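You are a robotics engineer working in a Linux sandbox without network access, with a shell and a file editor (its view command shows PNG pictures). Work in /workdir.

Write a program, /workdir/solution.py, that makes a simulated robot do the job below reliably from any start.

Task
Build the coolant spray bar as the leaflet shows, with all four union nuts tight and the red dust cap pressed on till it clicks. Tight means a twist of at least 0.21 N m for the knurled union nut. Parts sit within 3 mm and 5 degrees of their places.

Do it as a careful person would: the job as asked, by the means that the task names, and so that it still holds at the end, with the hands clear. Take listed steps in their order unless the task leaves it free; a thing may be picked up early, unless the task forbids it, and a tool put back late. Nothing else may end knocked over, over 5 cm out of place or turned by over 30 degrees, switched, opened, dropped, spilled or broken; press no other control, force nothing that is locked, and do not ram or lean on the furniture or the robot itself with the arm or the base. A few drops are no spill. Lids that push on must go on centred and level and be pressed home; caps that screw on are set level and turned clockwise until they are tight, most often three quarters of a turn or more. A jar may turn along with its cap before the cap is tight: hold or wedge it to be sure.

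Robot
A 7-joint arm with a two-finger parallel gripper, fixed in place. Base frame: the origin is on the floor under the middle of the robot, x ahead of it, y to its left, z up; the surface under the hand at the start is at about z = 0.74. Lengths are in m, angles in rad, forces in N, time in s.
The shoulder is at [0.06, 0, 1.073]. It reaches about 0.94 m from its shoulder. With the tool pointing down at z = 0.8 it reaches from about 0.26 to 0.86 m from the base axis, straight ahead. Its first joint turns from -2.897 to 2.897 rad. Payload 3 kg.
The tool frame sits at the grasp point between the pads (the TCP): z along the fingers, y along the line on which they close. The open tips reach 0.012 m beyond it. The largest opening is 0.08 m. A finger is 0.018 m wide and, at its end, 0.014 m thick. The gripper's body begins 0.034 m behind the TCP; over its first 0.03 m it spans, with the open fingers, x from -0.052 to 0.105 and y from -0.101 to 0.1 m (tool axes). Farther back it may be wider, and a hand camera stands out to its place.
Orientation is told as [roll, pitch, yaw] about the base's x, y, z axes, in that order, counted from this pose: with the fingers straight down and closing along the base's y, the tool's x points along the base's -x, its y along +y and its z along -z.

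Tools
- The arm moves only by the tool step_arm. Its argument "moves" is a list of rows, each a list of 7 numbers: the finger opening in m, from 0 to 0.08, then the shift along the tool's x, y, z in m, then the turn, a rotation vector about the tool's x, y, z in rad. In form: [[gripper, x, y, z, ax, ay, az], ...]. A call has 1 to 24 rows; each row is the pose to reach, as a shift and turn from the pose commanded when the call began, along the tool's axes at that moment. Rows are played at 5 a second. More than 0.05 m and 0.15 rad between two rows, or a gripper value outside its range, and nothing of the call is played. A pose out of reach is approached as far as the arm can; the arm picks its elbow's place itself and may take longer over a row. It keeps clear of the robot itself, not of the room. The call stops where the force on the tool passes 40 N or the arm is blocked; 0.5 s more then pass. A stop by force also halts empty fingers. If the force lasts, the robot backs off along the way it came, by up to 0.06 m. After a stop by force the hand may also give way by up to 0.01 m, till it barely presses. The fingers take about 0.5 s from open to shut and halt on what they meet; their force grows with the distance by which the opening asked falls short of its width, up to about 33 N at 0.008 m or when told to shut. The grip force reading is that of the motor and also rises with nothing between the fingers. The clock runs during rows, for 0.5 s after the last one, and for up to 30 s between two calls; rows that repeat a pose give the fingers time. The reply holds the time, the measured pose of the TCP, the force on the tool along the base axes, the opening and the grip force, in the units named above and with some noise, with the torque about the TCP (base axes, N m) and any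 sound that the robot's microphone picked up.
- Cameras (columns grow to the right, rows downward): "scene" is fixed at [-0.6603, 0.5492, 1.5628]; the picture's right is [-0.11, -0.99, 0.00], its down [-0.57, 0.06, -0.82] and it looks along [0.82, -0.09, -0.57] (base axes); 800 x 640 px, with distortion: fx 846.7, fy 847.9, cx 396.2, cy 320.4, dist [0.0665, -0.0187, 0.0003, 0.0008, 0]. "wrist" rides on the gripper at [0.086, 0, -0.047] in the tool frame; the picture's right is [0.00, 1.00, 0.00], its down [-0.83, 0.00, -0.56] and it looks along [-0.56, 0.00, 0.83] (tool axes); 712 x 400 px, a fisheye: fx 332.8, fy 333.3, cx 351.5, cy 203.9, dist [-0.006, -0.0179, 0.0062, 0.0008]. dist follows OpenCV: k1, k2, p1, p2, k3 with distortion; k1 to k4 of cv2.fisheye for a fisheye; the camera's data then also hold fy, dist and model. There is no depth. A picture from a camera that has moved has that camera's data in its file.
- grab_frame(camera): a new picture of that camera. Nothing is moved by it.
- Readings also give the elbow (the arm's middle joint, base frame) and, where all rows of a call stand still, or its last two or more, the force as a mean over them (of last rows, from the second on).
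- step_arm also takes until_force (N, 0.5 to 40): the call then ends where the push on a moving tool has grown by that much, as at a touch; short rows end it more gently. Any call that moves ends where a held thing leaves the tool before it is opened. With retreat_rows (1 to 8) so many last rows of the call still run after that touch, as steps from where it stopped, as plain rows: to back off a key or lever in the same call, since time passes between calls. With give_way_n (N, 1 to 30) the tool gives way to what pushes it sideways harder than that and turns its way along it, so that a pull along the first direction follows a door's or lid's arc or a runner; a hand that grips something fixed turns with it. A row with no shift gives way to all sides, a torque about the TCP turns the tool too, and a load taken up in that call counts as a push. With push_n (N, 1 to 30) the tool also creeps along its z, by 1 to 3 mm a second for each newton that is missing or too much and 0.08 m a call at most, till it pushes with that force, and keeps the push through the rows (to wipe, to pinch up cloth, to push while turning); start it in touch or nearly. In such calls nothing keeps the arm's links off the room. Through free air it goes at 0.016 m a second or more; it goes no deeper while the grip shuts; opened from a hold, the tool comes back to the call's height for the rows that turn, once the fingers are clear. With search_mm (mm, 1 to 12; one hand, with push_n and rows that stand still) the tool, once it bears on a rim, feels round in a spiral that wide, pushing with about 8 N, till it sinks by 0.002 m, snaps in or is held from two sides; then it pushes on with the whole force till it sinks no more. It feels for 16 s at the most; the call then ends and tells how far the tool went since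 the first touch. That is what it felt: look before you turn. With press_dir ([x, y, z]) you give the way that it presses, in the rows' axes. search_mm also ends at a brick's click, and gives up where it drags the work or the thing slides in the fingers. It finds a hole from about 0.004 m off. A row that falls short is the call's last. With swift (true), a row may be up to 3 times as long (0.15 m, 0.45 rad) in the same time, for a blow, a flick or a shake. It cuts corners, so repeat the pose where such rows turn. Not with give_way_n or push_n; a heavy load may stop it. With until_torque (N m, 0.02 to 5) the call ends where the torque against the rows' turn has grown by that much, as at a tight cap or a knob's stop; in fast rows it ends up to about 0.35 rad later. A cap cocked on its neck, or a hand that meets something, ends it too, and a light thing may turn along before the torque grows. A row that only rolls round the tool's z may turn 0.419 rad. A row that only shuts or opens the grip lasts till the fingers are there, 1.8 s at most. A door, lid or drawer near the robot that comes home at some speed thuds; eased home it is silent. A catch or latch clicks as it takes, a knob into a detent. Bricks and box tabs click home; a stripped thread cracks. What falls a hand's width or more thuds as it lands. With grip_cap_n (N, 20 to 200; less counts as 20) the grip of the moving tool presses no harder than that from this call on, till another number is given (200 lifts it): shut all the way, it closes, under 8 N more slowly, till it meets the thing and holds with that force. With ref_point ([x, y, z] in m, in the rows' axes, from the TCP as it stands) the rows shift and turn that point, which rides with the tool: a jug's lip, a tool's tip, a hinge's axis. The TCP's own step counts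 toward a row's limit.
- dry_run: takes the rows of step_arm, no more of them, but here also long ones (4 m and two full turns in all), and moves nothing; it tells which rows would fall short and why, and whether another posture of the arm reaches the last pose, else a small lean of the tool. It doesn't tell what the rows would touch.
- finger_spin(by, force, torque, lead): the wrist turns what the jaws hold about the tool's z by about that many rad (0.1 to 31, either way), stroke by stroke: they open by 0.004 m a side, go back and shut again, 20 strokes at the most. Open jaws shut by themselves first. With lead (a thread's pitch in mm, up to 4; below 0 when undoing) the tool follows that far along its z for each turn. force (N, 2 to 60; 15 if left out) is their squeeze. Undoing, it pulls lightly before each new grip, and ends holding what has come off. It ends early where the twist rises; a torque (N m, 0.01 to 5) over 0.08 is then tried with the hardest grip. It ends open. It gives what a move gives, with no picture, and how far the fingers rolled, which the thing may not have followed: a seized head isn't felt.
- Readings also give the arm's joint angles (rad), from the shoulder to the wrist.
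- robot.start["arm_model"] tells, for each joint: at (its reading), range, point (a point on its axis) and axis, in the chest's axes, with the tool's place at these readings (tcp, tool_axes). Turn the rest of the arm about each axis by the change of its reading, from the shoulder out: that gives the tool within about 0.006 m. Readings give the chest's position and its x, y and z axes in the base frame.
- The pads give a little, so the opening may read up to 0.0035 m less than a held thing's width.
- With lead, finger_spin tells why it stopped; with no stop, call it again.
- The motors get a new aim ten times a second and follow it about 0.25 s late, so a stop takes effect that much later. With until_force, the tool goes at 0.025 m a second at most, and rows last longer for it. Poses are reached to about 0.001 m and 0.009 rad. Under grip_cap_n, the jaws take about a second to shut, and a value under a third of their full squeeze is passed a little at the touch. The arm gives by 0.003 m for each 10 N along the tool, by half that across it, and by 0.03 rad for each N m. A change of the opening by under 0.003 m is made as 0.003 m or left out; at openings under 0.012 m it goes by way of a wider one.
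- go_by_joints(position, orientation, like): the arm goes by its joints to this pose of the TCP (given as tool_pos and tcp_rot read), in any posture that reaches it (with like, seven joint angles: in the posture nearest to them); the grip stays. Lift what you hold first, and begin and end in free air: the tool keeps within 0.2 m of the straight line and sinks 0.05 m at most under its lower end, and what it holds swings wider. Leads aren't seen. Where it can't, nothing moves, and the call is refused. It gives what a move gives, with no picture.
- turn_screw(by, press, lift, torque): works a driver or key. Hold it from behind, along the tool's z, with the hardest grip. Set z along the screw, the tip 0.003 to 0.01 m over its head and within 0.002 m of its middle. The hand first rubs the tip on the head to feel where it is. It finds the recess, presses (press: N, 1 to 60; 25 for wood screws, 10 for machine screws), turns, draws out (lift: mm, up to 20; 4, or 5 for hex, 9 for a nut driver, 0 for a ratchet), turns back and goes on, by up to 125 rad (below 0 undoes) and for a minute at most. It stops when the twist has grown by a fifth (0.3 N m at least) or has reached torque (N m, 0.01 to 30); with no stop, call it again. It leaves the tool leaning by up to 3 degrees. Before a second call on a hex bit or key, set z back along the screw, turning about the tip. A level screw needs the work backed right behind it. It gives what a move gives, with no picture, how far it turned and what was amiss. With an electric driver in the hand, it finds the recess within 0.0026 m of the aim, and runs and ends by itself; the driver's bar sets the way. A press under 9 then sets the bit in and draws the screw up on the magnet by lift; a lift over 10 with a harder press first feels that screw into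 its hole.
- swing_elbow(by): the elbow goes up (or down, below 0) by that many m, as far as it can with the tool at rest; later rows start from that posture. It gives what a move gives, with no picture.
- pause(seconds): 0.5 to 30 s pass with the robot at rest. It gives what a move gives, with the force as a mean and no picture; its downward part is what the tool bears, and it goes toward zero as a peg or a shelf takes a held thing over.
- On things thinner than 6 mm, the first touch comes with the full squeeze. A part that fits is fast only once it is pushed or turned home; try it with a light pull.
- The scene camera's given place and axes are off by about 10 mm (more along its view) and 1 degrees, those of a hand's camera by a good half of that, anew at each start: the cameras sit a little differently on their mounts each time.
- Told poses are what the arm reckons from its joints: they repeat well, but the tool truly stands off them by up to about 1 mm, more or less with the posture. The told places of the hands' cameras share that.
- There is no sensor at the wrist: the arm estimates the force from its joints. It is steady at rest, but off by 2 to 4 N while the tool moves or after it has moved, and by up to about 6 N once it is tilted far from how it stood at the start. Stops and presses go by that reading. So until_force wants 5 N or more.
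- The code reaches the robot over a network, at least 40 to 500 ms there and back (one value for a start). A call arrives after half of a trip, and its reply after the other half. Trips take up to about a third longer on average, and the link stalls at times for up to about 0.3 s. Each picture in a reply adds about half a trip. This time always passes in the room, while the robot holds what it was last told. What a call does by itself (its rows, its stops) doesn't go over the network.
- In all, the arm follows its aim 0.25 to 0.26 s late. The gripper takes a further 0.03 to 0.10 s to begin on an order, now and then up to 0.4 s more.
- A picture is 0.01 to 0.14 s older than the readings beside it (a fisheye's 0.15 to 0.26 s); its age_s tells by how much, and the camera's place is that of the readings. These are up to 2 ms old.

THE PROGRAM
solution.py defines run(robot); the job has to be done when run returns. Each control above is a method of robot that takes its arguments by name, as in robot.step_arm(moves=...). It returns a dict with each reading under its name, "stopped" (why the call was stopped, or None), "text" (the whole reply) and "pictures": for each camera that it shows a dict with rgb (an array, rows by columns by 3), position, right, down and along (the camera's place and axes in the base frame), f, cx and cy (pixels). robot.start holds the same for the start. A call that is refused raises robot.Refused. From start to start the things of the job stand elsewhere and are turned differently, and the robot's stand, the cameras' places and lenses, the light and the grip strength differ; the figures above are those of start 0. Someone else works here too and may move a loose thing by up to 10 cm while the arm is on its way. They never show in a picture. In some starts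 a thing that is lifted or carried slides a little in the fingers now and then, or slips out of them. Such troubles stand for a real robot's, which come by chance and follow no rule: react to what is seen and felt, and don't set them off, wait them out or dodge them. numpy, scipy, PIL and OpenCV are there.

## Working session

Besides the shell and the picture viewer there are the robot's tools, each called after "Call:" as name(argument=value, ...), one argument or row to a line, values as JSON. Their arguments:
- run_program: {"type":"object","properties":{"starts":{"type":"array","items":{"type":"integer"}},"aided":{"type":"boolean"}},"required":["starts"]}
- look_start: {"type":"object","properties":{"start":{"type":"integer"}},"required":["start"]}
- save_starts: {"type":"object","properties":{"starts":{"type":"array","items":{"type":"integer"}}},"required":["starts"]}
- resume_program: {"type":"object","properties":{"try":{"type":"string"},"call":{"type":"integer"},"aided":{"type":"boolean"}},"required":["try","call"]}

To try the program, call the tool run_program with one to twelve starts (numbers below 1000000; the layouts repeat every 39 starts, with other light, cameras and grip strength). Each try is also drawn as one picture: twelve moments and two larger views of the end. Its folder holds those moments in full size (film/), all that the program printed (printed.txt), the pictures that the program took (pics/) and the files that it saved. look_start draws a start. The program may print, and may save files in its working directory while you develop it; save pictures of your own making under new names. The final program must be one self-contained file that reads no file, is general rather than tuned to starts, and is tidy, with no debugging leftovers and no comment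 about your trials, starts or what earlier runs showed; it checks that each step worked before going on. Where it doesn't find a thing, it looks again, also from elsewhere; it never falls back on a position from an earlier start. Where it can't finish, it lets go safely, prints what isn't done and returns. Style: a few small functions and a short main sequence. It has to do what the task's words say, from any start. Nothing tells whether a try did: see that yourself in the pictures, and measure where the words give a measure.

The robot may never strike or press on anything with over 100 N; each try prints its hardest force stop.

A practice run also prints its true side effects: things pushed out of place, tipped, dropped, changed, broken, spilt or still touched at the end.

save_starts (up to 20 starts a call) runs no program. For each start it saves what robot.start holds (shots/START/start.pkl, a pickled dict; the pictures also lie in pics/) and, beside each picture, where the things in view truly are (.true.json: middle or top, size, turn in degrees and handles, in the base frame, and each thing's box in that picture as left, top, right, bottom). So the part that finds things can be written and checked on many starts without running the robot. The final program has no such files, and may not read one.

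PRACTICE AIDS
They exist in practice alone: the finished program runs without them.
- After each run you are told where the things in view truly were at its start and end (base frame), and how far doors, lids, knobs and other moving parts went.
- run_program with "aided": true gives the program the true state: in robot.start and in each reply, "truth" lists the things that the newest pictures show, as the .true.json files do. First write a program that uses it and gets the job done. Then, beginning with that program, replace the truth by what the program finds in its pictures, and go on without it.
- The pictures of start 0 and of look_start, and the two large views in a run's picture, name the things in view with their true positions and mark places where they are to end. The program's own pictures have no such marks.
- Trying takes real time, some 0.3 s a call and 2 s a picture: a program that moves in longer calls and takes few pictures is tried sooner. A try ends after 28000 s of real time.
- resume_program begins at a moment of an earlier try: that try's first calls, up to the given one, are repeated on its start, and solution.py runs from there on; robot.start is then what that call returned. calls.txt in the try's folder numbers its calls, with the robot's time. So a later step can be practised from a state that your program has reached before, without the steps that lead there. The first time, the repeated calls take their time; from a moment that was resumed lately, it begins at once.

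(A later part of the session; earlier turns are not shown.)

View /workdir/tmp/c.png

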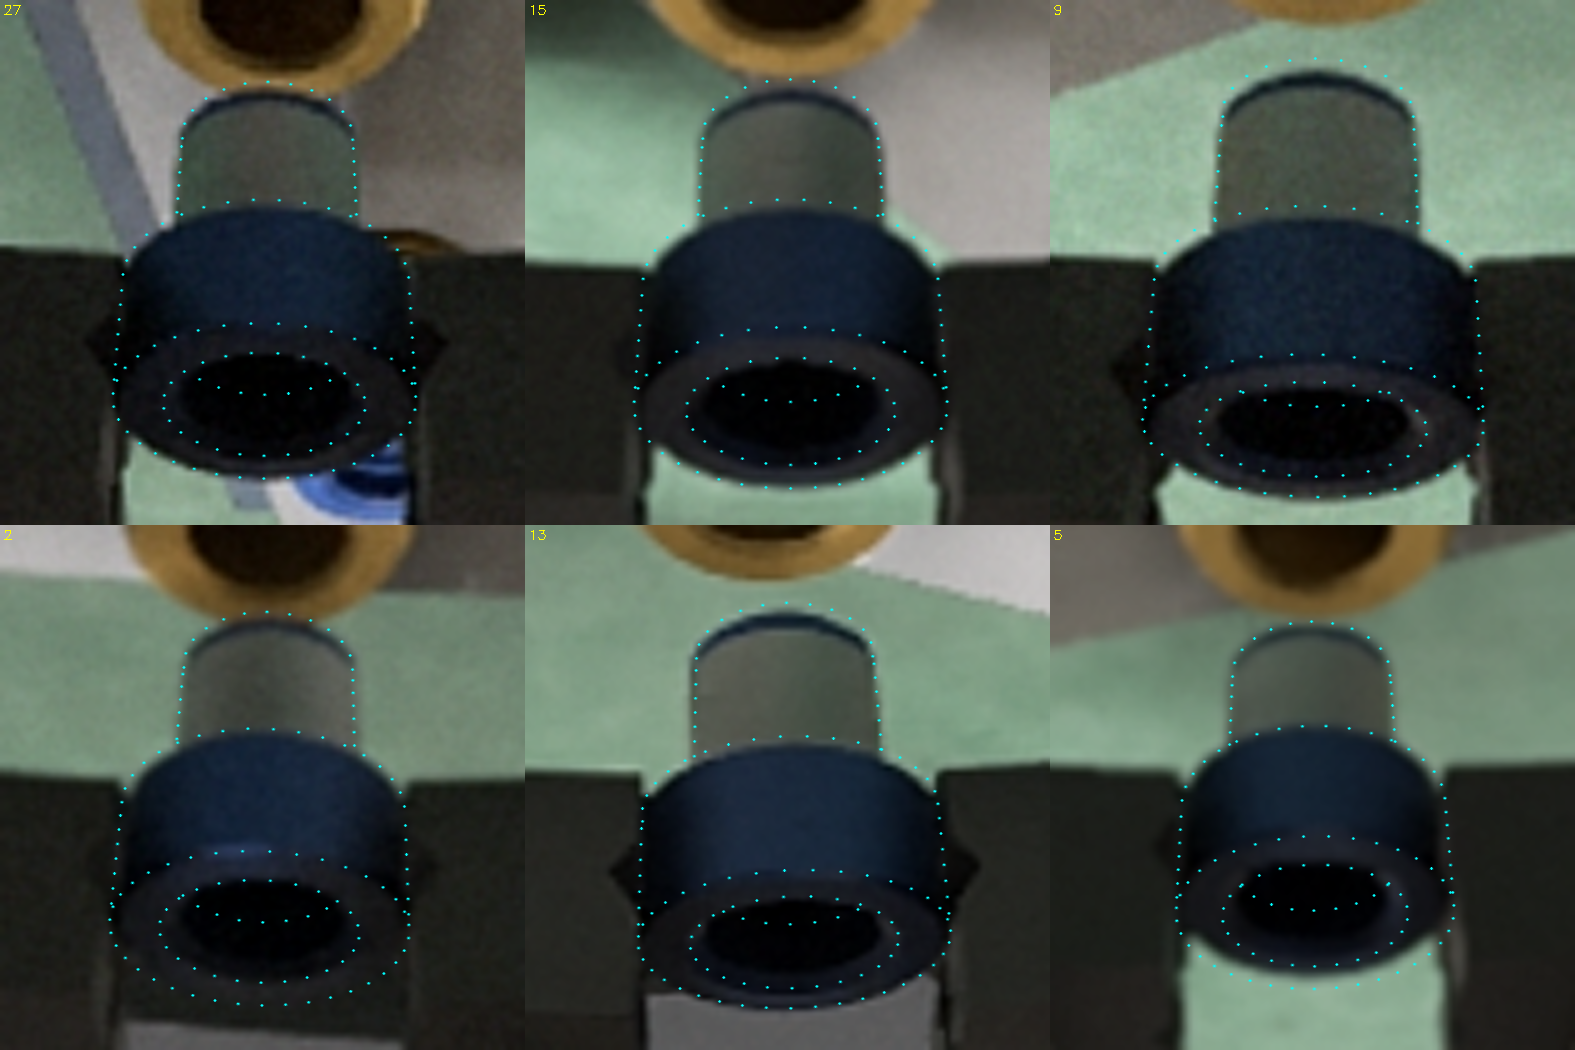

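```bash
cd /workdir && ls && wc -l src/*
```

```text
build.sh
ck.sh
dev.py
devhook.py
devhook2.py
devhook3.py
kin0.py
lg.sh
lib0.py
mk.sh
mont.py
pics
pics.py
runs
shots
solution.py
src
start0
sub.py
tmp
vis0.py
   84 src/a_head.py
   93 src/b_shape.py
  153 src/c_view.py
  102 src/d_big.py
  119 src/e_part.py
  126 src/f_arm.py
  155 src/g_plan.py
  157 src/h_survey.py
  148 src/i_grasp.py
  272 src/j_steps.py
  100 src/k_main.py
 1509 total
```

```bash
cd /workdir && cat src/a_head.py src/b_shape.py src/c_view.py
```

```text
"""Builds the coolant spray bar with a 7-joint arm and its wrist camera.

Lengths are in metres, except in the part drawings, which are in millimetres.
A pose is a pair (position, rotation matrix) in the robot's base frame.
"""
from collections import Counter
from contextlib import suppress
from copy import copy
from dataclasses import dataclass

import cv2
import numpy as np
from scipy.spatial.transform import Rotation

MM = 1e-3
UP = np.array([0.0, 0.0, 1.0])
BENCH = 0.74
BOARD_SIZE = np.array([0.26, 0.2, 0.018])
BLOCK_SIZE = np.array([0.216, 0.04, 0.038])
PLATE_SIZE = np.array([0.244, 0.072, 0.008])
LEAFLET_SIZE = np.array([0.42, 0.134, 0.265])
PORTS = np.array([[x, 0, 0.052] for x in (-0.088, -0.024, 0.032, 0.088)])
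SHOULDER = np.array([0.06, 0.0, 1.073])
CAMERA = (np.array([0.086, 0.0, -0.047]), np.array([[0, -0.8268, -0.5625], [1, 0, 0], [0, -0.5625, 0.8268]]))
FINGERS_DOWN = np.diag([-1.0, 1.0, -1.0])
FINGERTIP = 0.012
WIDE_OPEN = 0.08
NUT_TORQUE = 0.21
# Boxes (lowest and highest corner, mm) in the tool frame; a finger's y counts from its pad.
FINGER = [((-9, 0, -6), (9, 14, 12)), ((-10, 8, -34), (10, 28, -8))]
HAND = [((-33, -101, -74), (33, 101, -36)), ((33, -40, -95), (103, 40, -45)), ((-92, -45, -150), (45, 45, -106))]


class Trouble(Exception):
    """A step did not work out."""


class BarMoved(Trouble):
    """The bar has to be found anew."""


def turn(vector):
    return Rotation.from_rotvec(vector).as_matrix()


def about(axis, angle):
    return turn(np.multiply.outer(angle, np.eye(3)[axis]))


def angle_between(a, b):
    return Rotation.from_matrix(a @ np.swapaxes(b, -1, -2)).magnitude()


def unit(v):
    return v / (np.linalg.norm(v, axis=-1, keepdims=True) + 1e-12)


def grid(*axes):
    return np.stack(np.meshgrid(*axes, indexing="ij"), -1).reshape(-1, len(axes))


def flat_pose(x, y, yaw):
    return np.array([x, y, BENCH]), about(2, yaw)


def place_of(pose):
    return np.r_[pose[0][:2], np.arctan2(pose[1][1, 0], pose[1][0, 0])]


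def to_world(pose, points):
    return pose[0] + points @ pose[1].T


def to_local(pose, points):
    return (points - pose[0]) @ pose[1]



def compose(outer, inner):
    return to_world(outer, inner[0]), outer[1] @ inner[1]


def relative(outer, pose):
    return to_local(outer, pose[0]), outer[1].T @ pose[1]

# ---------------------------------------------------------------- shapes

# Half sections (radius, height in mm) of the turned parts: round the outside from foot to top, then back inside.
INSERT = [(0, 0), (5.8, 0.4), (5.9, 13), (9, 13), (9, 22), (6, 22), (5.6, 17.6), (0, 17.6)]
FLANGE = [(0, 0), (4.5, 0), (4.5, 3.8), (9, 3.8), (9, 6.3), (6, 6.3)]
SECTIONS = {
    "port": [(10.9, -14), (10.9, -1), (9.9, 0), (6.7, 0), (6.2, -14)],
    "valve": INSERT,
    "strainer": INSERT,
    "tail": FLANGE + [(6, 38), (5.1, 43), (3.8, 43), (3.8, 10), (0, 10)],
    "jet": FLANGE + [(6, 20.5), (3.4, 24), (0, 24)],
    "nut": [(12, 0), (14, 0), (14, 4), (15, 4), (15, 18.2), (11.1, 23), (6.5, 23), (6.5, 20.2), (12, 20.2)],
    "cap": [(6.3, 0), (8.7, 0), (8.7, 1.5), (8.1, 1.5), (7.7, 18), (0, 18), (0, 16), (6.3, 16)],
}


def polygon_edges(corners, spacing=0.006):
    points, tangents = [], []
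    for a, b in zip(corners, np.roll(corners, -1, 0)):
        count = int(np.linalg.norm(b - a) / spacing)
        points.append(np.linspace(a, b, count + 2)[1:-1])
        tangents.append(np.tile(unit(b - a), (count, 1)))
    return np.vstack(points), np.vstack(tangents)


def top_edges(size):
    return polygon_edges(np.array([[-1, -1, 2], [1, -1, 2], [1, 1, 2], [-1, 1, 2]]) * size / 2)


def board_outline(eye):
    return top_edges(BOARD_SIZE)


def leaflet_outline(eye):
    return polygon_edges(np.array([[-0.5, 0, 0], [0.5, 0, 0], [0.5, 1, 1], [-0.5, 1, 1]]) * LEAFLET_SIZE, 0.012)


def sight_lines(points, eye):
    return points[:, None] + unit(eye - points)[:, None] * np.geomspace(0.7, 60, 36)[:, None] * MM


def revolve(profile, angles):
    return np.stack([profile[:, 0] * np.cos(angles), profile[:, 0] * np.sin(angles), profile[:, 1]], 1)


class Turned:
    """A solid of revolution about its z axis, with the edges that it shows to an eye."""

    def __init__(self, section):
        self.section = np.array(section) * MM
        self.radius, self.height = self.section.max(0)
        sides = unit(np.roll(self.section, -1, 0) - self.section)
        sharp = ((sides * np.roll(sides, 1, 0)).sum(1) < 0.9) & (self.section[:, 0] > 0)
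        counts = (self.section[sharp, 0] * 2 * np.pi / (1.5 * MM)).astype(int)
        angles = np.concatenate([np.linspace(0, 2 * np.pi, count, endpoint=False) for count in counts])
        self.rims = (revolve(np.repeat(self.section[sharp], counts, 0), angles),
                     np.c_[-np.sin(angles), np.cos(angles), 0 * angles])
        profile, slopes = polygon_edges(self.section, 1.2 * MM)
        self.flanks = profile[slopes[:, 1] > 0.1], slopes[slopes[:, 1] > 0.1]
        self.solid = np.zeros((1000, 200), np.uint8)
        cv2.fillPoly(self.solid, [np.int32(self.section * 1e4 + [0, 200.5])], 1)
        self.solid = cv2.erode(self.solid, np.ones((3, 3)))

    def lowest(self, tilt):
        return (self.section @ [-abs(np.sin(tilt)), np.cos(tilt)]).min()

    def contains(self, points):
        radius = np.clip(np.hypot(points[..., 0], points[..., 1]) * 1e4 + 0.5, 0, 199)
        return self.solid[np.clip(points[..., 2] * 1e4 + 200.5, 0, 999).astype(int), radius.astype(int)] > 0

    def __call__(self, eye):
        profile, slopes = self.flanks
        graze = (profile[:, 0] + slopes[:, 0] / slopes[:, 1] * (eye[2] - profile[:, 1])) / np.hypot(*eye[:2])
        profile, slopes, graze = (a[abs(graze) < 1] for a in (profile, slopes, graze))
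        sides = [np.arctan2(eye[1], eye[0]) + sign * np.arccos(graze) for sign in (-1, 1)]
        points, tangents = map(np.vstack, zip(self.rims, *[(revolve(profile, a), revolve(slopes, a)) for a in sides]))
        shown = ~self.contains(sight_lines(points, eye)).any(1)
        return points[shown], tangents[shown]


SHAPES = {kind: Turned(section) for kind, section in SECTIONS.items()}


def bar_outline(eye):
    pieces = [top_edges(BLOCK_SIZE), top_edges(PLATE_SIZE)]
    for port in PORTS:
        points, tangents = SHAPES["port"](eye - port)
        pieces.append((points + port, tangents))
    points, tangents = map(np.vstack, zip(*pieces))
    lines = sight_lines(points, eye)
    hidden = (abs(lines) < BLOCK_SIZE * [0.5, 0.5, 1]).all(2).any(1)
    return points[~hidden], tangents[~hidden]

# ---------------------------------------------------------------- pictures

class View:
    """A wrist picture, balanced on the green bench, with its camera."""

    def __init__(self, picture, tool, opening, mount):
        self.focal = np.array([picture["f"], picture["fy"]])
        self.centre = np.array([picture["cx"], picture["cy"]])
        self.lens = np.r_[picture["dist"][::-1], 1.0]
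        self.tool = tool
        self.set_mount(mount)
        self.read_colours(picture["rgb"].astype(np.float32))
        self.mask_fingers(opening)

    def set_mount(self, mount):
        self.pose = compose(compose(self.tool, CAMERA), (mount[:3], turn(mount[3:])))

    def read_colours(self, rgb):
        green = rgb[..., 1] > 1.1 * np.maximum(rgb[..., 0], rgb[..., 2]) + 3
        bench = np.median(rgb[green], 0) if green.sum() > 2000 else np.array([125, 150, 125])
        self.image = (rgb * np.array([123, 150, 128]) / bench).astype(np.float32)
        red, self.light, blue = np.moveaxis(cv2.GaussianBlur(self.image, (0, 0), 0.9) + 6, 2, 0)
        red, blue = np.log(red / self.light), np.log(blue / self.light)
        grey = (abs(red) < 0.16) & (abs(blue) < 0.2)
        self.colour = {"green": (red < -0.09) & (blue < -0.06),
                       "blue": (blue > 0.2) & (red < -0.1),
                       "brass": (red > 0.02) & (red < 0.45) & (blue < -0.25),
                       "red": (red > 0.45) & (blue > -0.4)}
        self.colour["plain"] = grey & ~self.colour["green"]
        self.colour["dark"] = self.colour["plain"] & (self.light < 135)
        self.colour["pale"] = self.colour["plain"] & (self.light > 135)
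        smooth = np.sqrt(cv2.GaussianBlur(self.image, (0, 0), 0.8) + 6)
        gx, gy = (cv2.Sobel(smooth, -1, *d, scale=1 / 8) for d in ((1, 0), (0, 1)))
        xx, yy, xy = (gx * gx).sum(2), (gy * gy).sum(2), (gx * gy).sum(2)
        self.grain = np.dstack([xx - yy, 2 * xy]) / (xx + yy + 0.04)[..., None]
        self.soft_grain = cv2.GaussianBlur(self.grain, (0, 0), 1.2)

    def mask_fingers(self, opening):
        rows, columns = np.indices(self.light.shape)
        self.clear = np.hypot(columns - self.centre[0], rows - self.centre[1]) < 340
        self.clear[:3], self.clear[-3:] = False, False
        boxes = [(grid(*zip(low, high)) * MM + [0, opening / 2, 0]) * [1, side, 1]
                 for low, high in FINGER for side in (-1, 1)]
        self.clear &= ~self.covered([to_world(self.tool, box) for box in boxes])

    def covered(self, clouds):
        """The pixels that these clouds of points cover."""
        mask = np.zeros(self.light.shape, np.uint8)
        for points in clouds:
            ahead = points[unit(to_local(self.pose, points))[:, 2] > 0.1]
            if len(ahead):
                cv2.fillConvexPoly(mask, cv2.convexHull(np.int32(self.project(ahead).round())), 1)
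        return cv2.dilate(mask, np.ones((5, 5))) > 0

    def without(self, clouds):
        view = copy(self)
        view.clear = self.clear & ~self.covered(clouds)
        return view

    def project(self, points):
        p = to_local(self.pose, points)
        radius = np.hypot(p[..., 0], p[..., 1]) + 1e-12
        angle = np.minimum(np.arctan2(radius, p[..., 2]), 1.5)
        scale = angle * np.polyval(self.lens, angle ** 2) / radius
        return p[..., :2] * scale[..., None] * self.focal + self.centre

    def on_plane(self, pixels, height):
        p = (pixels - self.centre) / self.focal
        angle = radius = np.linalg.norm(p, axis=-1, keepdims=True) + 1e-12
        for _ in range(6):
            angle = radius / np.polyval(self.lens, angle ** 2)
        ray = np.concatenate([p * np.sin(angle) / radius, np.cos(angle)], -1) @ self.pose[1].T
        return self.pose[0] + ray * (height - self.pose[0][2]) / np.minimum(ray[..., 2:], -1e-3)

    def normals(self, points, tangents):
        pixels = self.project(points)
        along = unit(self.project(points + 1e-4 * tangents) - pixels)
        return pixels, along[..., ::-1] * [-1, 1]


def sample(image, pixels, how=cv2.INTER_LINEAR):
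    """The image's values at the pixels, zero outside."""
    table = np.float32(pixels).reshape(len(pixels), -1, 2)
    values = cv2.remap(np.asarray(image, np.float32), table, None, how)
    return values.reshape(pixels.shape[:-1] + image.shape[2:])


def agreement(grain, pixels, normals):
    """1 where the picture has an edge across the normal, 0 where it is plain."""
    x, y = normals[..., 0], normals[..., 1]
    grain = sample(grain, pixels)
    return grain[..., 0] * (x * x - y * y) + grain[..., 1] * 2 * x * y


def nearest_edges(view, pixels, normals, reach):
    """Offsets along the normals to the nearest clear edges, and their weights."""
    steps = np.arange(-reach - 1, reach + 1.1, 0.5)
    lines = pixels[:, None] + normals[:, None] * steps[:, None]
    aside = normals[:, None, ::-1] * [1, -1]
    profile = sum(sample(view.image, lines + k * aside, cv2.INTER_CUBIC) for k in (-1, 0, 1)) / 3
    slope = np.linalg.norm(profile[:, 2:] - profile[:, :-2], axis=2)
    before, here, after, steps = slope[:, :-2], slope[:, 1:-1], slope[:, 2:], steps[2:-2]
    strength = np.maximum(agreement(view.grain, lines[:, 2:-2], normals[:, None]), 0)
    merit = ((here > before) & (here >= after)) * strength * here ** 0.3
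    merit = merit * np.exp(-(steps / reach) ** 2 * 1.5)
    best = np.arange(len(pixels)), merit.argmax(1)
    bend = np.minimum(before[best] - 2 * here[best] + after[best], -1e-6)
    offsets = steps[best[1]] + np.clip(0.25 * (before[best] - after[best]) / bend, -0.5, 0.5)
    return offsets, strength[best] * (merit[best] > 0)


def find_outline(view, outline, pose, reach):
    """The outline's points in sight, with the pixel, normal and weight of each one's edge."""
    points, tangents = outline(to_local(pose, view.pose[0]))
    pixels, normals = view.normals(to_world(pose, points), tangents @ pose[1].T)
    seen = sample(view.clear, pixels) > 0.9 if len(points) else np.zeros(0, bool)
    if not seen.any():
        return points[seen], pixels[seen], normals[seen], np.zeros(0), np.zeros(0)
    points, pixels, normals = points[seen], pixels[seen], normals[seen]
    offsets, weights = nearest_edges(view, pixels, normals, reach)
    return points, pixels + normals * offsets[:, None], normals, weights, offsets


def edge_hits(views, outline, pose):
    """For each outline point in sight, how well an edge in the picture lies on it (0 to 1)."""
    found = [find_outline(view, outline, pose, 2) for view in views]
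    return np.concatenate([weights * np.exp(-(offsets / 1.2) ** 2) for *_, weights, offsets in found])


def align(views, outline, pose_of, start, spread, reaches=(5, 3, 2, 2)):
    """The parameters for pose_of, near start, that lay the outline on the pictures' edges."""
    x, nudges = np.array(start, float), 1e-5 * np.eye(len(start))
    for reach in reaches:
        pose = pose_of(x)
        found = [find_outline(view, outline, pose, reach) for view in views]
        weights = np.concatenate([f[3] for f in found])

        def misses(y):
            pose = pose_of(y)
            return np.concatenate([((view.project(to_world(pose, points)) - edges) * normals).sum(1)
                                   for view, (points, edges, normals, *_) in zip(views, found)])

        miss = misses(x)
        slopes = np.stack([(misses(x + nudge) - miss) / 1e-5 for nudge in nudges], 1)
        prior, step = np.diag(1 / np.square(spread)), np.zeros(len(x))
        for _ in range(6):
            trust = slopes.T * weights / (1 + ((miss + slopes @ step) / (0.3 * reach)) ** 2)
            step = -np.linalg.solve(trust @ slopes + prior, trust @ miss + prior @ (x - start))
        x = x + step
    pose_of(x)
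    return x
```

```bash
cd /workdir && cat src/d_big.py src/e_part.py src/f_arm.py
```

```text
# ---------------------------------------------------------------- the bar, the boards and the leaflet

CELL = 0.004
MAP_CORNER = np.array([-0.3, -1.0])
MAP_SHAPE = (350, 500)
MAP_PLACES = (MAP_CORNER + CELL * grid(*map(np.arange, MAP_SHAPE))).reshape(*MAP_SHAPE, 2)


def map_at(chart, places):
    return sample(chart, ((places - MAP_CORNER) / CELL)[..., ::-1])


def top_view(views, masks, height):
    """A map of the share of views whose mask is set there, and one of how closely the views see each place."""
    places = np.dstack([MAP_PLACES, np.broadcast_to(BENCH + height, MAP_SHAPE)])
    shown, seen = 0, 0
    for view, mask in zip(views, masks):
        pixels = view.project(places)
        weight = sample(view.clear, pixels) / np.square(places - view.pose[0]).sum(2)
        shown, seen = shown + weight * sample(mask, pixels), seen + weight
    return np.float32(shown / (seen + 1e-6)), seen


def colour_map(views, colour, height):
    return top_view(views, [view.colour[colour] for view in views], height)[0]


def find_rectangles(inside, outside, size, count):
    """The best places (x, y, yaw) for rectangles that are filled with one map and ringed by the other."""
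    half = int((np.hypot(*size[:2]) / 2 + 0.02) / CELL)
    offsets = CELL * grid(*[np.arange(-half, half + 1)] * 2)
    yaws, scores = np.radians(np.arange(0, 180, 3)), []
    for yaw in yaws:
        beyond = (abs(offsets @ about(2, yaw)[:2, :2]) - size[:2] / 2).max(1).reshape(2 * half + 1, -1)
        masks = beyond < 0, (beyond > 0) & (beyond < 0.02)
        scores.append(sum(cv2.filter2D(image, -1, np.float32(mask / mask.sum()))
                          for image, mask in zip((inside, outside), masks)))
    best, turns, found = np.max(scores, 0), np.argmax(scores, 0), []
    for _ in range(count):
        cell = np.unravel_index(best.argmax(), MAP_SHAPE)
        found.append([*(MAP_CORNER + CELL * np.array(cell)), yaws[turns[cell]]])
        cv2.circle(best, (int(cell[1]), int(cell[0])), int(max(0.05, 0.8 * size[1]) / CELL), 0, -1)
    return found


def fit_flat(views, outline, guess, reaches=(12, 8, 5, 3, 2, 2)):
    """Fits a thing that rests on the bench; gives its (x, y, yaw) and how well it fits (0 to 1)."""
    place = align(views, outline, lambda x: flat_pose(*x), guess, [0.01, 0.01, 0.1], reaches)
    hits = edge_hits(views, outline, flat_pose(*place))
    return place, hits.sum() / (len(hits) + 20)


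def calibrate(views, guesses, mount):
    """Fits the bar together with the camera's mount on the hand; gives the bar's pose, the mount and the fit."""
    def pose_of(x):
        for view in views:
            view.set_mount(x[4:])
        return np.array([x[0], x[1], BENCH + x[3]]), about(2, x[2])

    spread = [0.02, 0.02, 0.1, MM] + [0.004, 0.004, 0.01] + [0.01] * 3
    fits = [align(views, bar_outline, pose_of, np.r_[guess, 0, mount], spread, (20, 14, 10, 7, 5, 3, 2, 2))
            for guess in guesses]
    merits = [edge_hits(views, bar_outline, pose_of(x)).mean() for x in fits]
    best = fits[np.nanargmax(merits + [-1]) % len(fits)]
    return pose_of(best), best[4:], np.nanmax(merits + [0])


def bar_guesses(views):
    other = top_view(views, [~view.colour["green"] for view in views], 0.02)[0]
    return find_rectangles(other, colour_map(views, "green", 0.02), PLATE_SIZE, 3)


def both_ways(place):
    return [place, np.add(place, [0, 0, np.pi])]


def find_boards(views):
    dark, green = (colour_map(views, colour, BOARD_SIZE[2]) for colour in ("dark", "green"))
    fits = [fit_flat(views, board_outline, guess) for guess in find_rectangles(dark, green, BOARD_SIZE, 4)]
    return sorted(fits, key=lambda fit: -fit[1])[:2]


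def find_leaflet(views):
    pale, green = (colour_map(views, colour, 0.0) for colour in ("pale", "green"))
    strip = np.array([LEAFLET_SIZE[0], 0.03])
    fits = []
    for x, y, yaw in find_rectangles(pale, green, strip, 5):
        yaw += np.pi * (about(2, yaw)[:2, 1] @ [x, y] < 0)
        foot = to_world(flat_pose(x, y, yaw), np.array([0, -strip[1] / 2, 0]))
        fits.append(fit_flat(views, leaflet_outline, [*foot[:2], yaw], (20, 12, 8, 5, 3, 2)))
    return max(fits, key=lambda fit: fit[1])



def find_bench_top(views):
    """A map of how far each place lies inside the green bench's edge."""
    green = cv2.morphologyEx(np.uint8(colour_map(views, "green", 0.0) > 0.6), cv2.MORPH_OPEN, np.ones((5, 5)))
    _, labels, sizes, _ = cv2.connectedComponentsWithStats(green)
    large = (sizes[:, -1] > 0.1 * green.sum())[labels] & (green > 0)
    top = cv2.fillConvexPoly(np.zeros_like(green), cv2.convexHull(cv2.findNonZero(np.uint8(large))), 1)
    return CELL * cv2.distanceTransform(top, cv2.DIST_L2, 5)

# ---------------------------------------------------------------- the small parts

KINDS = {"blue": ["strainer"], "brass": ["jet", "nut"], "red": ["cap"], "plain": ["valve", "tail", "nut"]}
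LYING = {"valve": 76, "strainer": 76, "tail": 96, "jet": 102, "nut": 90, "cap": 90}
GOOD_FIT = 0.28
STEM = {"valve": 0.013, "strainer": 0.013, "tail": 0.004, "jet": 0.004, "nut": 0, "cap": 0}


@dataclass(eq=False)
class Part:
    kind: str
    pose: tuple
    sunk: float = 0.0
    fit: float = 0.0
    evidence: float = 0.0

    @property
    def shape(self):
        return SHAPES[self.kind]

    @property
    def size(self):
        return [2 * self.shape.radius, self.shape.height]

    @property
    def axis(self):
        return self.pose[1][:, 2]

    @property
    def middle(self):
        return self.pose[0] + self.axis * self.shape.height / 2

    @property
    def floor(self):
        """The height of the surface round the part."""
        return self.pose[0][2] + self.shape.lowest(np.arccos(np.clip(self.axis[2], -1, 1))) + self.sunk

    @property
    def cloud(self):
        return to_world(self.pose, self.shape.rims[0])

    def holds(self, spot):
        """Whether the spot, seen from above, lies on the part."""
        points = np.c_[np.tile(spot, (9, 1)), self.middle[2] + np.linspace(-0.02, 0.02, 9)]
        return distance_to(points, self.pose, self.size).min() < -MM

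    def outline(self, eye):
        points, tangents = self.shape(eye)
        shown = points[:, 2] > self.sunk - 1e-4
        return points[shown], tangents[shown]


def rest_pose(kind, floor, x, y, azimuth, tilt):
    """The pose of a part that touches the floor, its middle over (x, y) and its top tilted towards the azimuth."""
    shape, rotation = SHAPES[kind], about(2, azimuth) @ about(1, tilt)
    return np.array([x, y, floor - shape.lowest(tilt)]) - rotation[:, 2] * [1, 1, 0] * shape.height / 2, rotation


def postures(kind, floor, leaning):
    """The ways (floor, depth in a hole, azimuth, tilt) in which a part may rest on the floor."""
    tilts = np.radians([25, 45, 65, 115, 135, 155] if leaning else [LYING[kind]])
    ways = [(floor, 0, *angles) for angles in grid(np.radians(np.arange(0, 360, 15)), tilts)]
    if not leaning:
        ways += [(floor, 0, 0, 0), (floor, 0, 0, np.pi)]
        ways += [(floor - STEM[kind], STEM[kind], 0, 0)] * bool(floor > BENCH and STEM[kind])
    return ways


def best_shift(views, part, shifts):
    """How well the best of the shifts lays the part's outline on the pictures, and that shift."""
    merit = 0
    for view in views:
        points, tangents = part.outline(to_local(part.pose, view.pose[0]))
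        pixels, normals = view.normals(to_world(part.pose, points[::2]), tangents[::2] @ part.pose[1].T)
        moves = view.project(part.middle + shifts) - view.project(part.middle)
        seen = sample(view.clear, pixels)
        merit = merit + (agreement(view.soft_grain, pixels + moves[:, None], normals) - 0.15) @ seen
    return merit.max(), shifts[merit.argmax()]


def colour_shares(views, clouds):
    """For each view, the shares of the parts' colours among the pixels that the clouds cover."""
    shares = []
    for view in views:
        inside = view.covered(clouds) & view.clear
        shares.append([(view.colour[colour] & inside).sum() / (inside.sum() + 1) for colour in KINDS])
    return np.array(shares)


def weigh(views, part):
    """Notes how well the part fits (0 to 1) and how much it explains, letting each picture be a little off."""
    def pose_of(shift):
        return part.pose[0] + shift, part.pose[1]

    hits = [edge_hits([view], part.outline, pose_of(
        align([view], part.outline, pose_of, np.zeros(3), [0.15 * MM] * 3, (3, 2)))) for view in views]
    shares = colour_shares(views, [part.cloud[part.shape.rims[0][:, 2] > part.sunk - 1e-4]]).mean(0)
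    right_colour = part.kind in list(KINDS.values())[np.argmax([*shares[:-1], 0.13])]
    expected = [0.7 * len(part.outline(to_local(part.pose, view.pose[0]))[0]) for view in views]
    part.fit = right_colour * np.prod([h.sum() / max(len(h), n) for h, n in zip(hits, expected)]) ** (1 / len(views))
    part.evidence = right_colour * (np.concatenate(hits) - 0.25).sum()
    return part


def identify(views, kinds, spot, floors, leaning=False):
    """The part, of one of the kinds, that best explains the pictures of the spot."""
    shifts, rough, fitted = grid(*[np.arange(-8, 9) * MM] * 2, [0]), [], []
    for kind in kinds:
        for floor, sunk, azimuth, tilt in (way for floor in floors for way in postures(kind, floor, leaning)):
            part = Part(kind, rest_pose(kind, floor, *spot, azimuth, tilt), sunk)
            merit, shift = best_shift(views, part, shifts)
            rough.append((merit, part, [floor, *(spot + shift[:2]), azimuth, tilt]))
    for _, part, start in sorted(rough, key=lambda entry: -entry[0])[:6]:
        spread = [0.2 * MM, 0.003, 0.003, 0.2, 0.2 if leaning else 1e-4]
        place = align(views, part.outline, lambda x: rest_pose(part.kind, *x), start, spread, (4, 3, 2))
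        part.pose = rest_pose(part.kind, start[0], *place[1:4], place[4] if leaning else start[4])
        fitted.append(weigh(views, part))
    return max(fitted, key=lambda part: part.evidence)

# ---------------------------------------------------------------- the arm

def bearing_of(points):
    return np.arctan2(points[..., 1], points[..., 0] - SHOULDER[0])


def reach_of(points):
    return np.hypot(points[..., 1], points[..., 0] - SHOULDER[0])


def polar(bearing, reach, height):
    return np.stack(np.broadcast_arrays(SHOULDER[0] + reach * np.cos(bearing), reach * np.sin(bearing), height), -1)


def attitude(angles):
    """The tool's rotation matrix for its roll, pitch and yaw."""
    return Rotation.from_euler("xyz", angles).as_matrix() @ FINGERS_DOWN


def stance_of(position, rotation):
    """Position, roll, pitch and yaw, the yaw counted so that the wrist can turn through it."""
    stance = np.concatenate([position, Rotation.from_matrix(rotation @ FINGERS_DOWN).as_euler("xyz")], -1)
    lowest = bearing_of(position) - 0.75 * np.pi
    stance[..., 5] = lowest + (stance[..., 5] - lowest) % (2 * np.pi)
    return stance


def raised(stance, height):
    return stance + [0, 0, height, 0, 0, 0]


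class Kinematics:
    def __init__(self, start):
        model, chest = start["arm_model"], np.array(start["chest position"])
        self.zero, self.limits = np.array(model["at"]), np.array(model["range"]).T
        self.points, self.axes = np.array(model["point"]) + chest, unit(np.array(model["axis"]))
        self.tool = np.array(model["tcp"]) + chest, np.array(model["tool_axes"]).T

    def forward(self, joints):
        rotation, shift, points, axes = np.tile(np.eye(3), (len(joints), 1, 1)), 0, [], []
        for point, axis, angles in zip(self.points, self.axes, (joints - self.zero).T):
            points.append(rotation @ point + shift)
            axes.append(rotation @ axis)
            rotation = rotation @ turn(axis * angles[:, None])
            shift = points[-1] - rotation @ point
        return rotation @ self.tool[0] + shift, rotation @ self.tool[1], np.stack(points, 1), np.stack(axes, 1)

    def solve(self, stances):
        """Elbow-up joint angles for the stances, and the room they leave to the limits (below 0: out of reach)."""
        rest = np.tile([0, 0.6, 0, 1.7, 0, 0.8, 0], (len(stances), 1))
        rest[:, 0] = bearing_of(stances)
        rest[:, 6] = np.clip(rest[:, 0] - stances[:, 5], *self.limits[:, 6])
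        joints, wanted = rest.copy(), attitude(stances[:, 3:])
        for pull in [0.3] * 22 + [0] * 10:
            position, rotation, points, axes = self.forward(joints)
            twist = Rotation.from_matrix(wanted @ rotation.swapaxes(1, 2)).as_rotvec()
            error = np.c_[stances[:, :3] - position, 0.3 * twist][..., None]
            slopes = np.concatenate([np.cross(axes, position[:, None] - points), 0.3 * axes], 2)
            drift = ((rest - joints) * pull * [1, 0.1, 1, 0.1, 0.15, 0.15, 0.05])[..., None]
            gain = slopes.swapaxes(1, 2) @ slopes + 3e-4 * np.eye(6)
            step = (drift + slopes @ np.linalg.solve(gain, error - slopes.swapaxes(1, 2) @ drift))[..., 0]
            joints = np.clip(joints + step / np.maximum(1, abs(step).max(1, keepdims=True) / 0.4), *self.limits)
        room = np.minimum(joints - self.limits[0], self.limits[1] - joints).min(1)
        return joints, np.where(np.linalg.norm(error, axis=(1, 2)) < MM, room, -1)


class Arm:
    """The robot's controls, with its latest readings."""

    def __init__(self, robot):
        self.robot, self.kinematics = robot, Kinematics(robot.start)
        self.opening, self.mount, self.held, self.clicked = WIDE_OPEN, np.zeros(6), None, False
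        self.read(robot.start)

    def read(self, reply):
        self.reply, self.width, self.joints = reply, reply["grip_width"], np.array(reply["joint angles"])
        self.pose = np.array(reply["tool_pos"]), attitude(reply["tcp_rot"])
        self.stance = stance_of(*self.pose)
        self.stance[5] += 2 * np.pi * round((self.joints[0] - self.joints[6] - self.stance[5]) / (2 * np.pi))
        self.clicked |= any(sound in str(reply.get("heard")) for sound in ("click", "snap"))
        return reply["stopped"]

    def play(self, shifts, twists=0.0, **guards):
        """Plays shifts and turns given along the base axes; tells why the arm stopped, if it did."""
        shifts, twists = np.broadcast_arrays(np.array(shifts, float), twists)
        rows = np.c_[np.full(len(shifts), self.opening), shifts @ self.pose[1], twists @ self.pose[1]]
        return self.read(self.robot.step_arm(moves=rows.tolist(), **guards))

    def follow(self, stances, **guards):
        """Goes through the stances, one a row, and rests at the last."""
        stances = np.vstack([stances, stances[-1]])
        for rows in np.array_split(stances, -(-len(stances) // 24)):
            twists = Rotation.from_matrix(attitude(rows[:, 3:]) @ self.pose[1].T).as_rotvec()
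            if self.play(rows[:, :3] - self.pose[0], twists, **guards):
                raise Trouble(f"the arm was stopped: {self.reply['stopped']}")

    def settle(self, stance, tolerance):
        """Goes to a stance close by, again and again till the hand lands on it."""
        for _ in range(6):
            if np.linalg.norm((stance - self.stance) * [1, 1, 0, 0.03, 0.03, 0]) > tolerance:
                self.follow(rows_through([self.stance, stance])[1:] if np.ptp(stance - self.stance) > 0.03 else stance[None])

    def lift_elbow(self):
        if abs(self.joints[2]) > 0.45:
            self.read(self.robot.swing_elbow(by=0.3))

    def shift(self, vector, step=0.02, **guards):
        count = int(np.clip(np.ceil(np.linalg.norm(vector) / step), 1, 24))
        return self.play(np.linspace(0, vector, count + 1)[1:], **guards)

    def lower(self, height, force, step=0.002):
        """Lowers the TCP to the height, or till it meets the force; tells how much is left to go."""
        while self.stance[2] - height > 0.0003:
            depth = min(self.stance[2] - height, 24 * step)
            if self.shift(-depth * UP, step, until_force=force) or depth < 24 * step:
                break
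        return self.stance[2] - height

    def grip(self, opening, **options):
        self.opening = opening
        self.play(np.zeros((2, 3)), **options)

    def look(self):
        self.read(self.robot.pause(seconds=0.5))
        return View(self.robot.grab_frame(camera="wrist")["pictures"]["wrist"], self.pose, self.width, self.mount)
```

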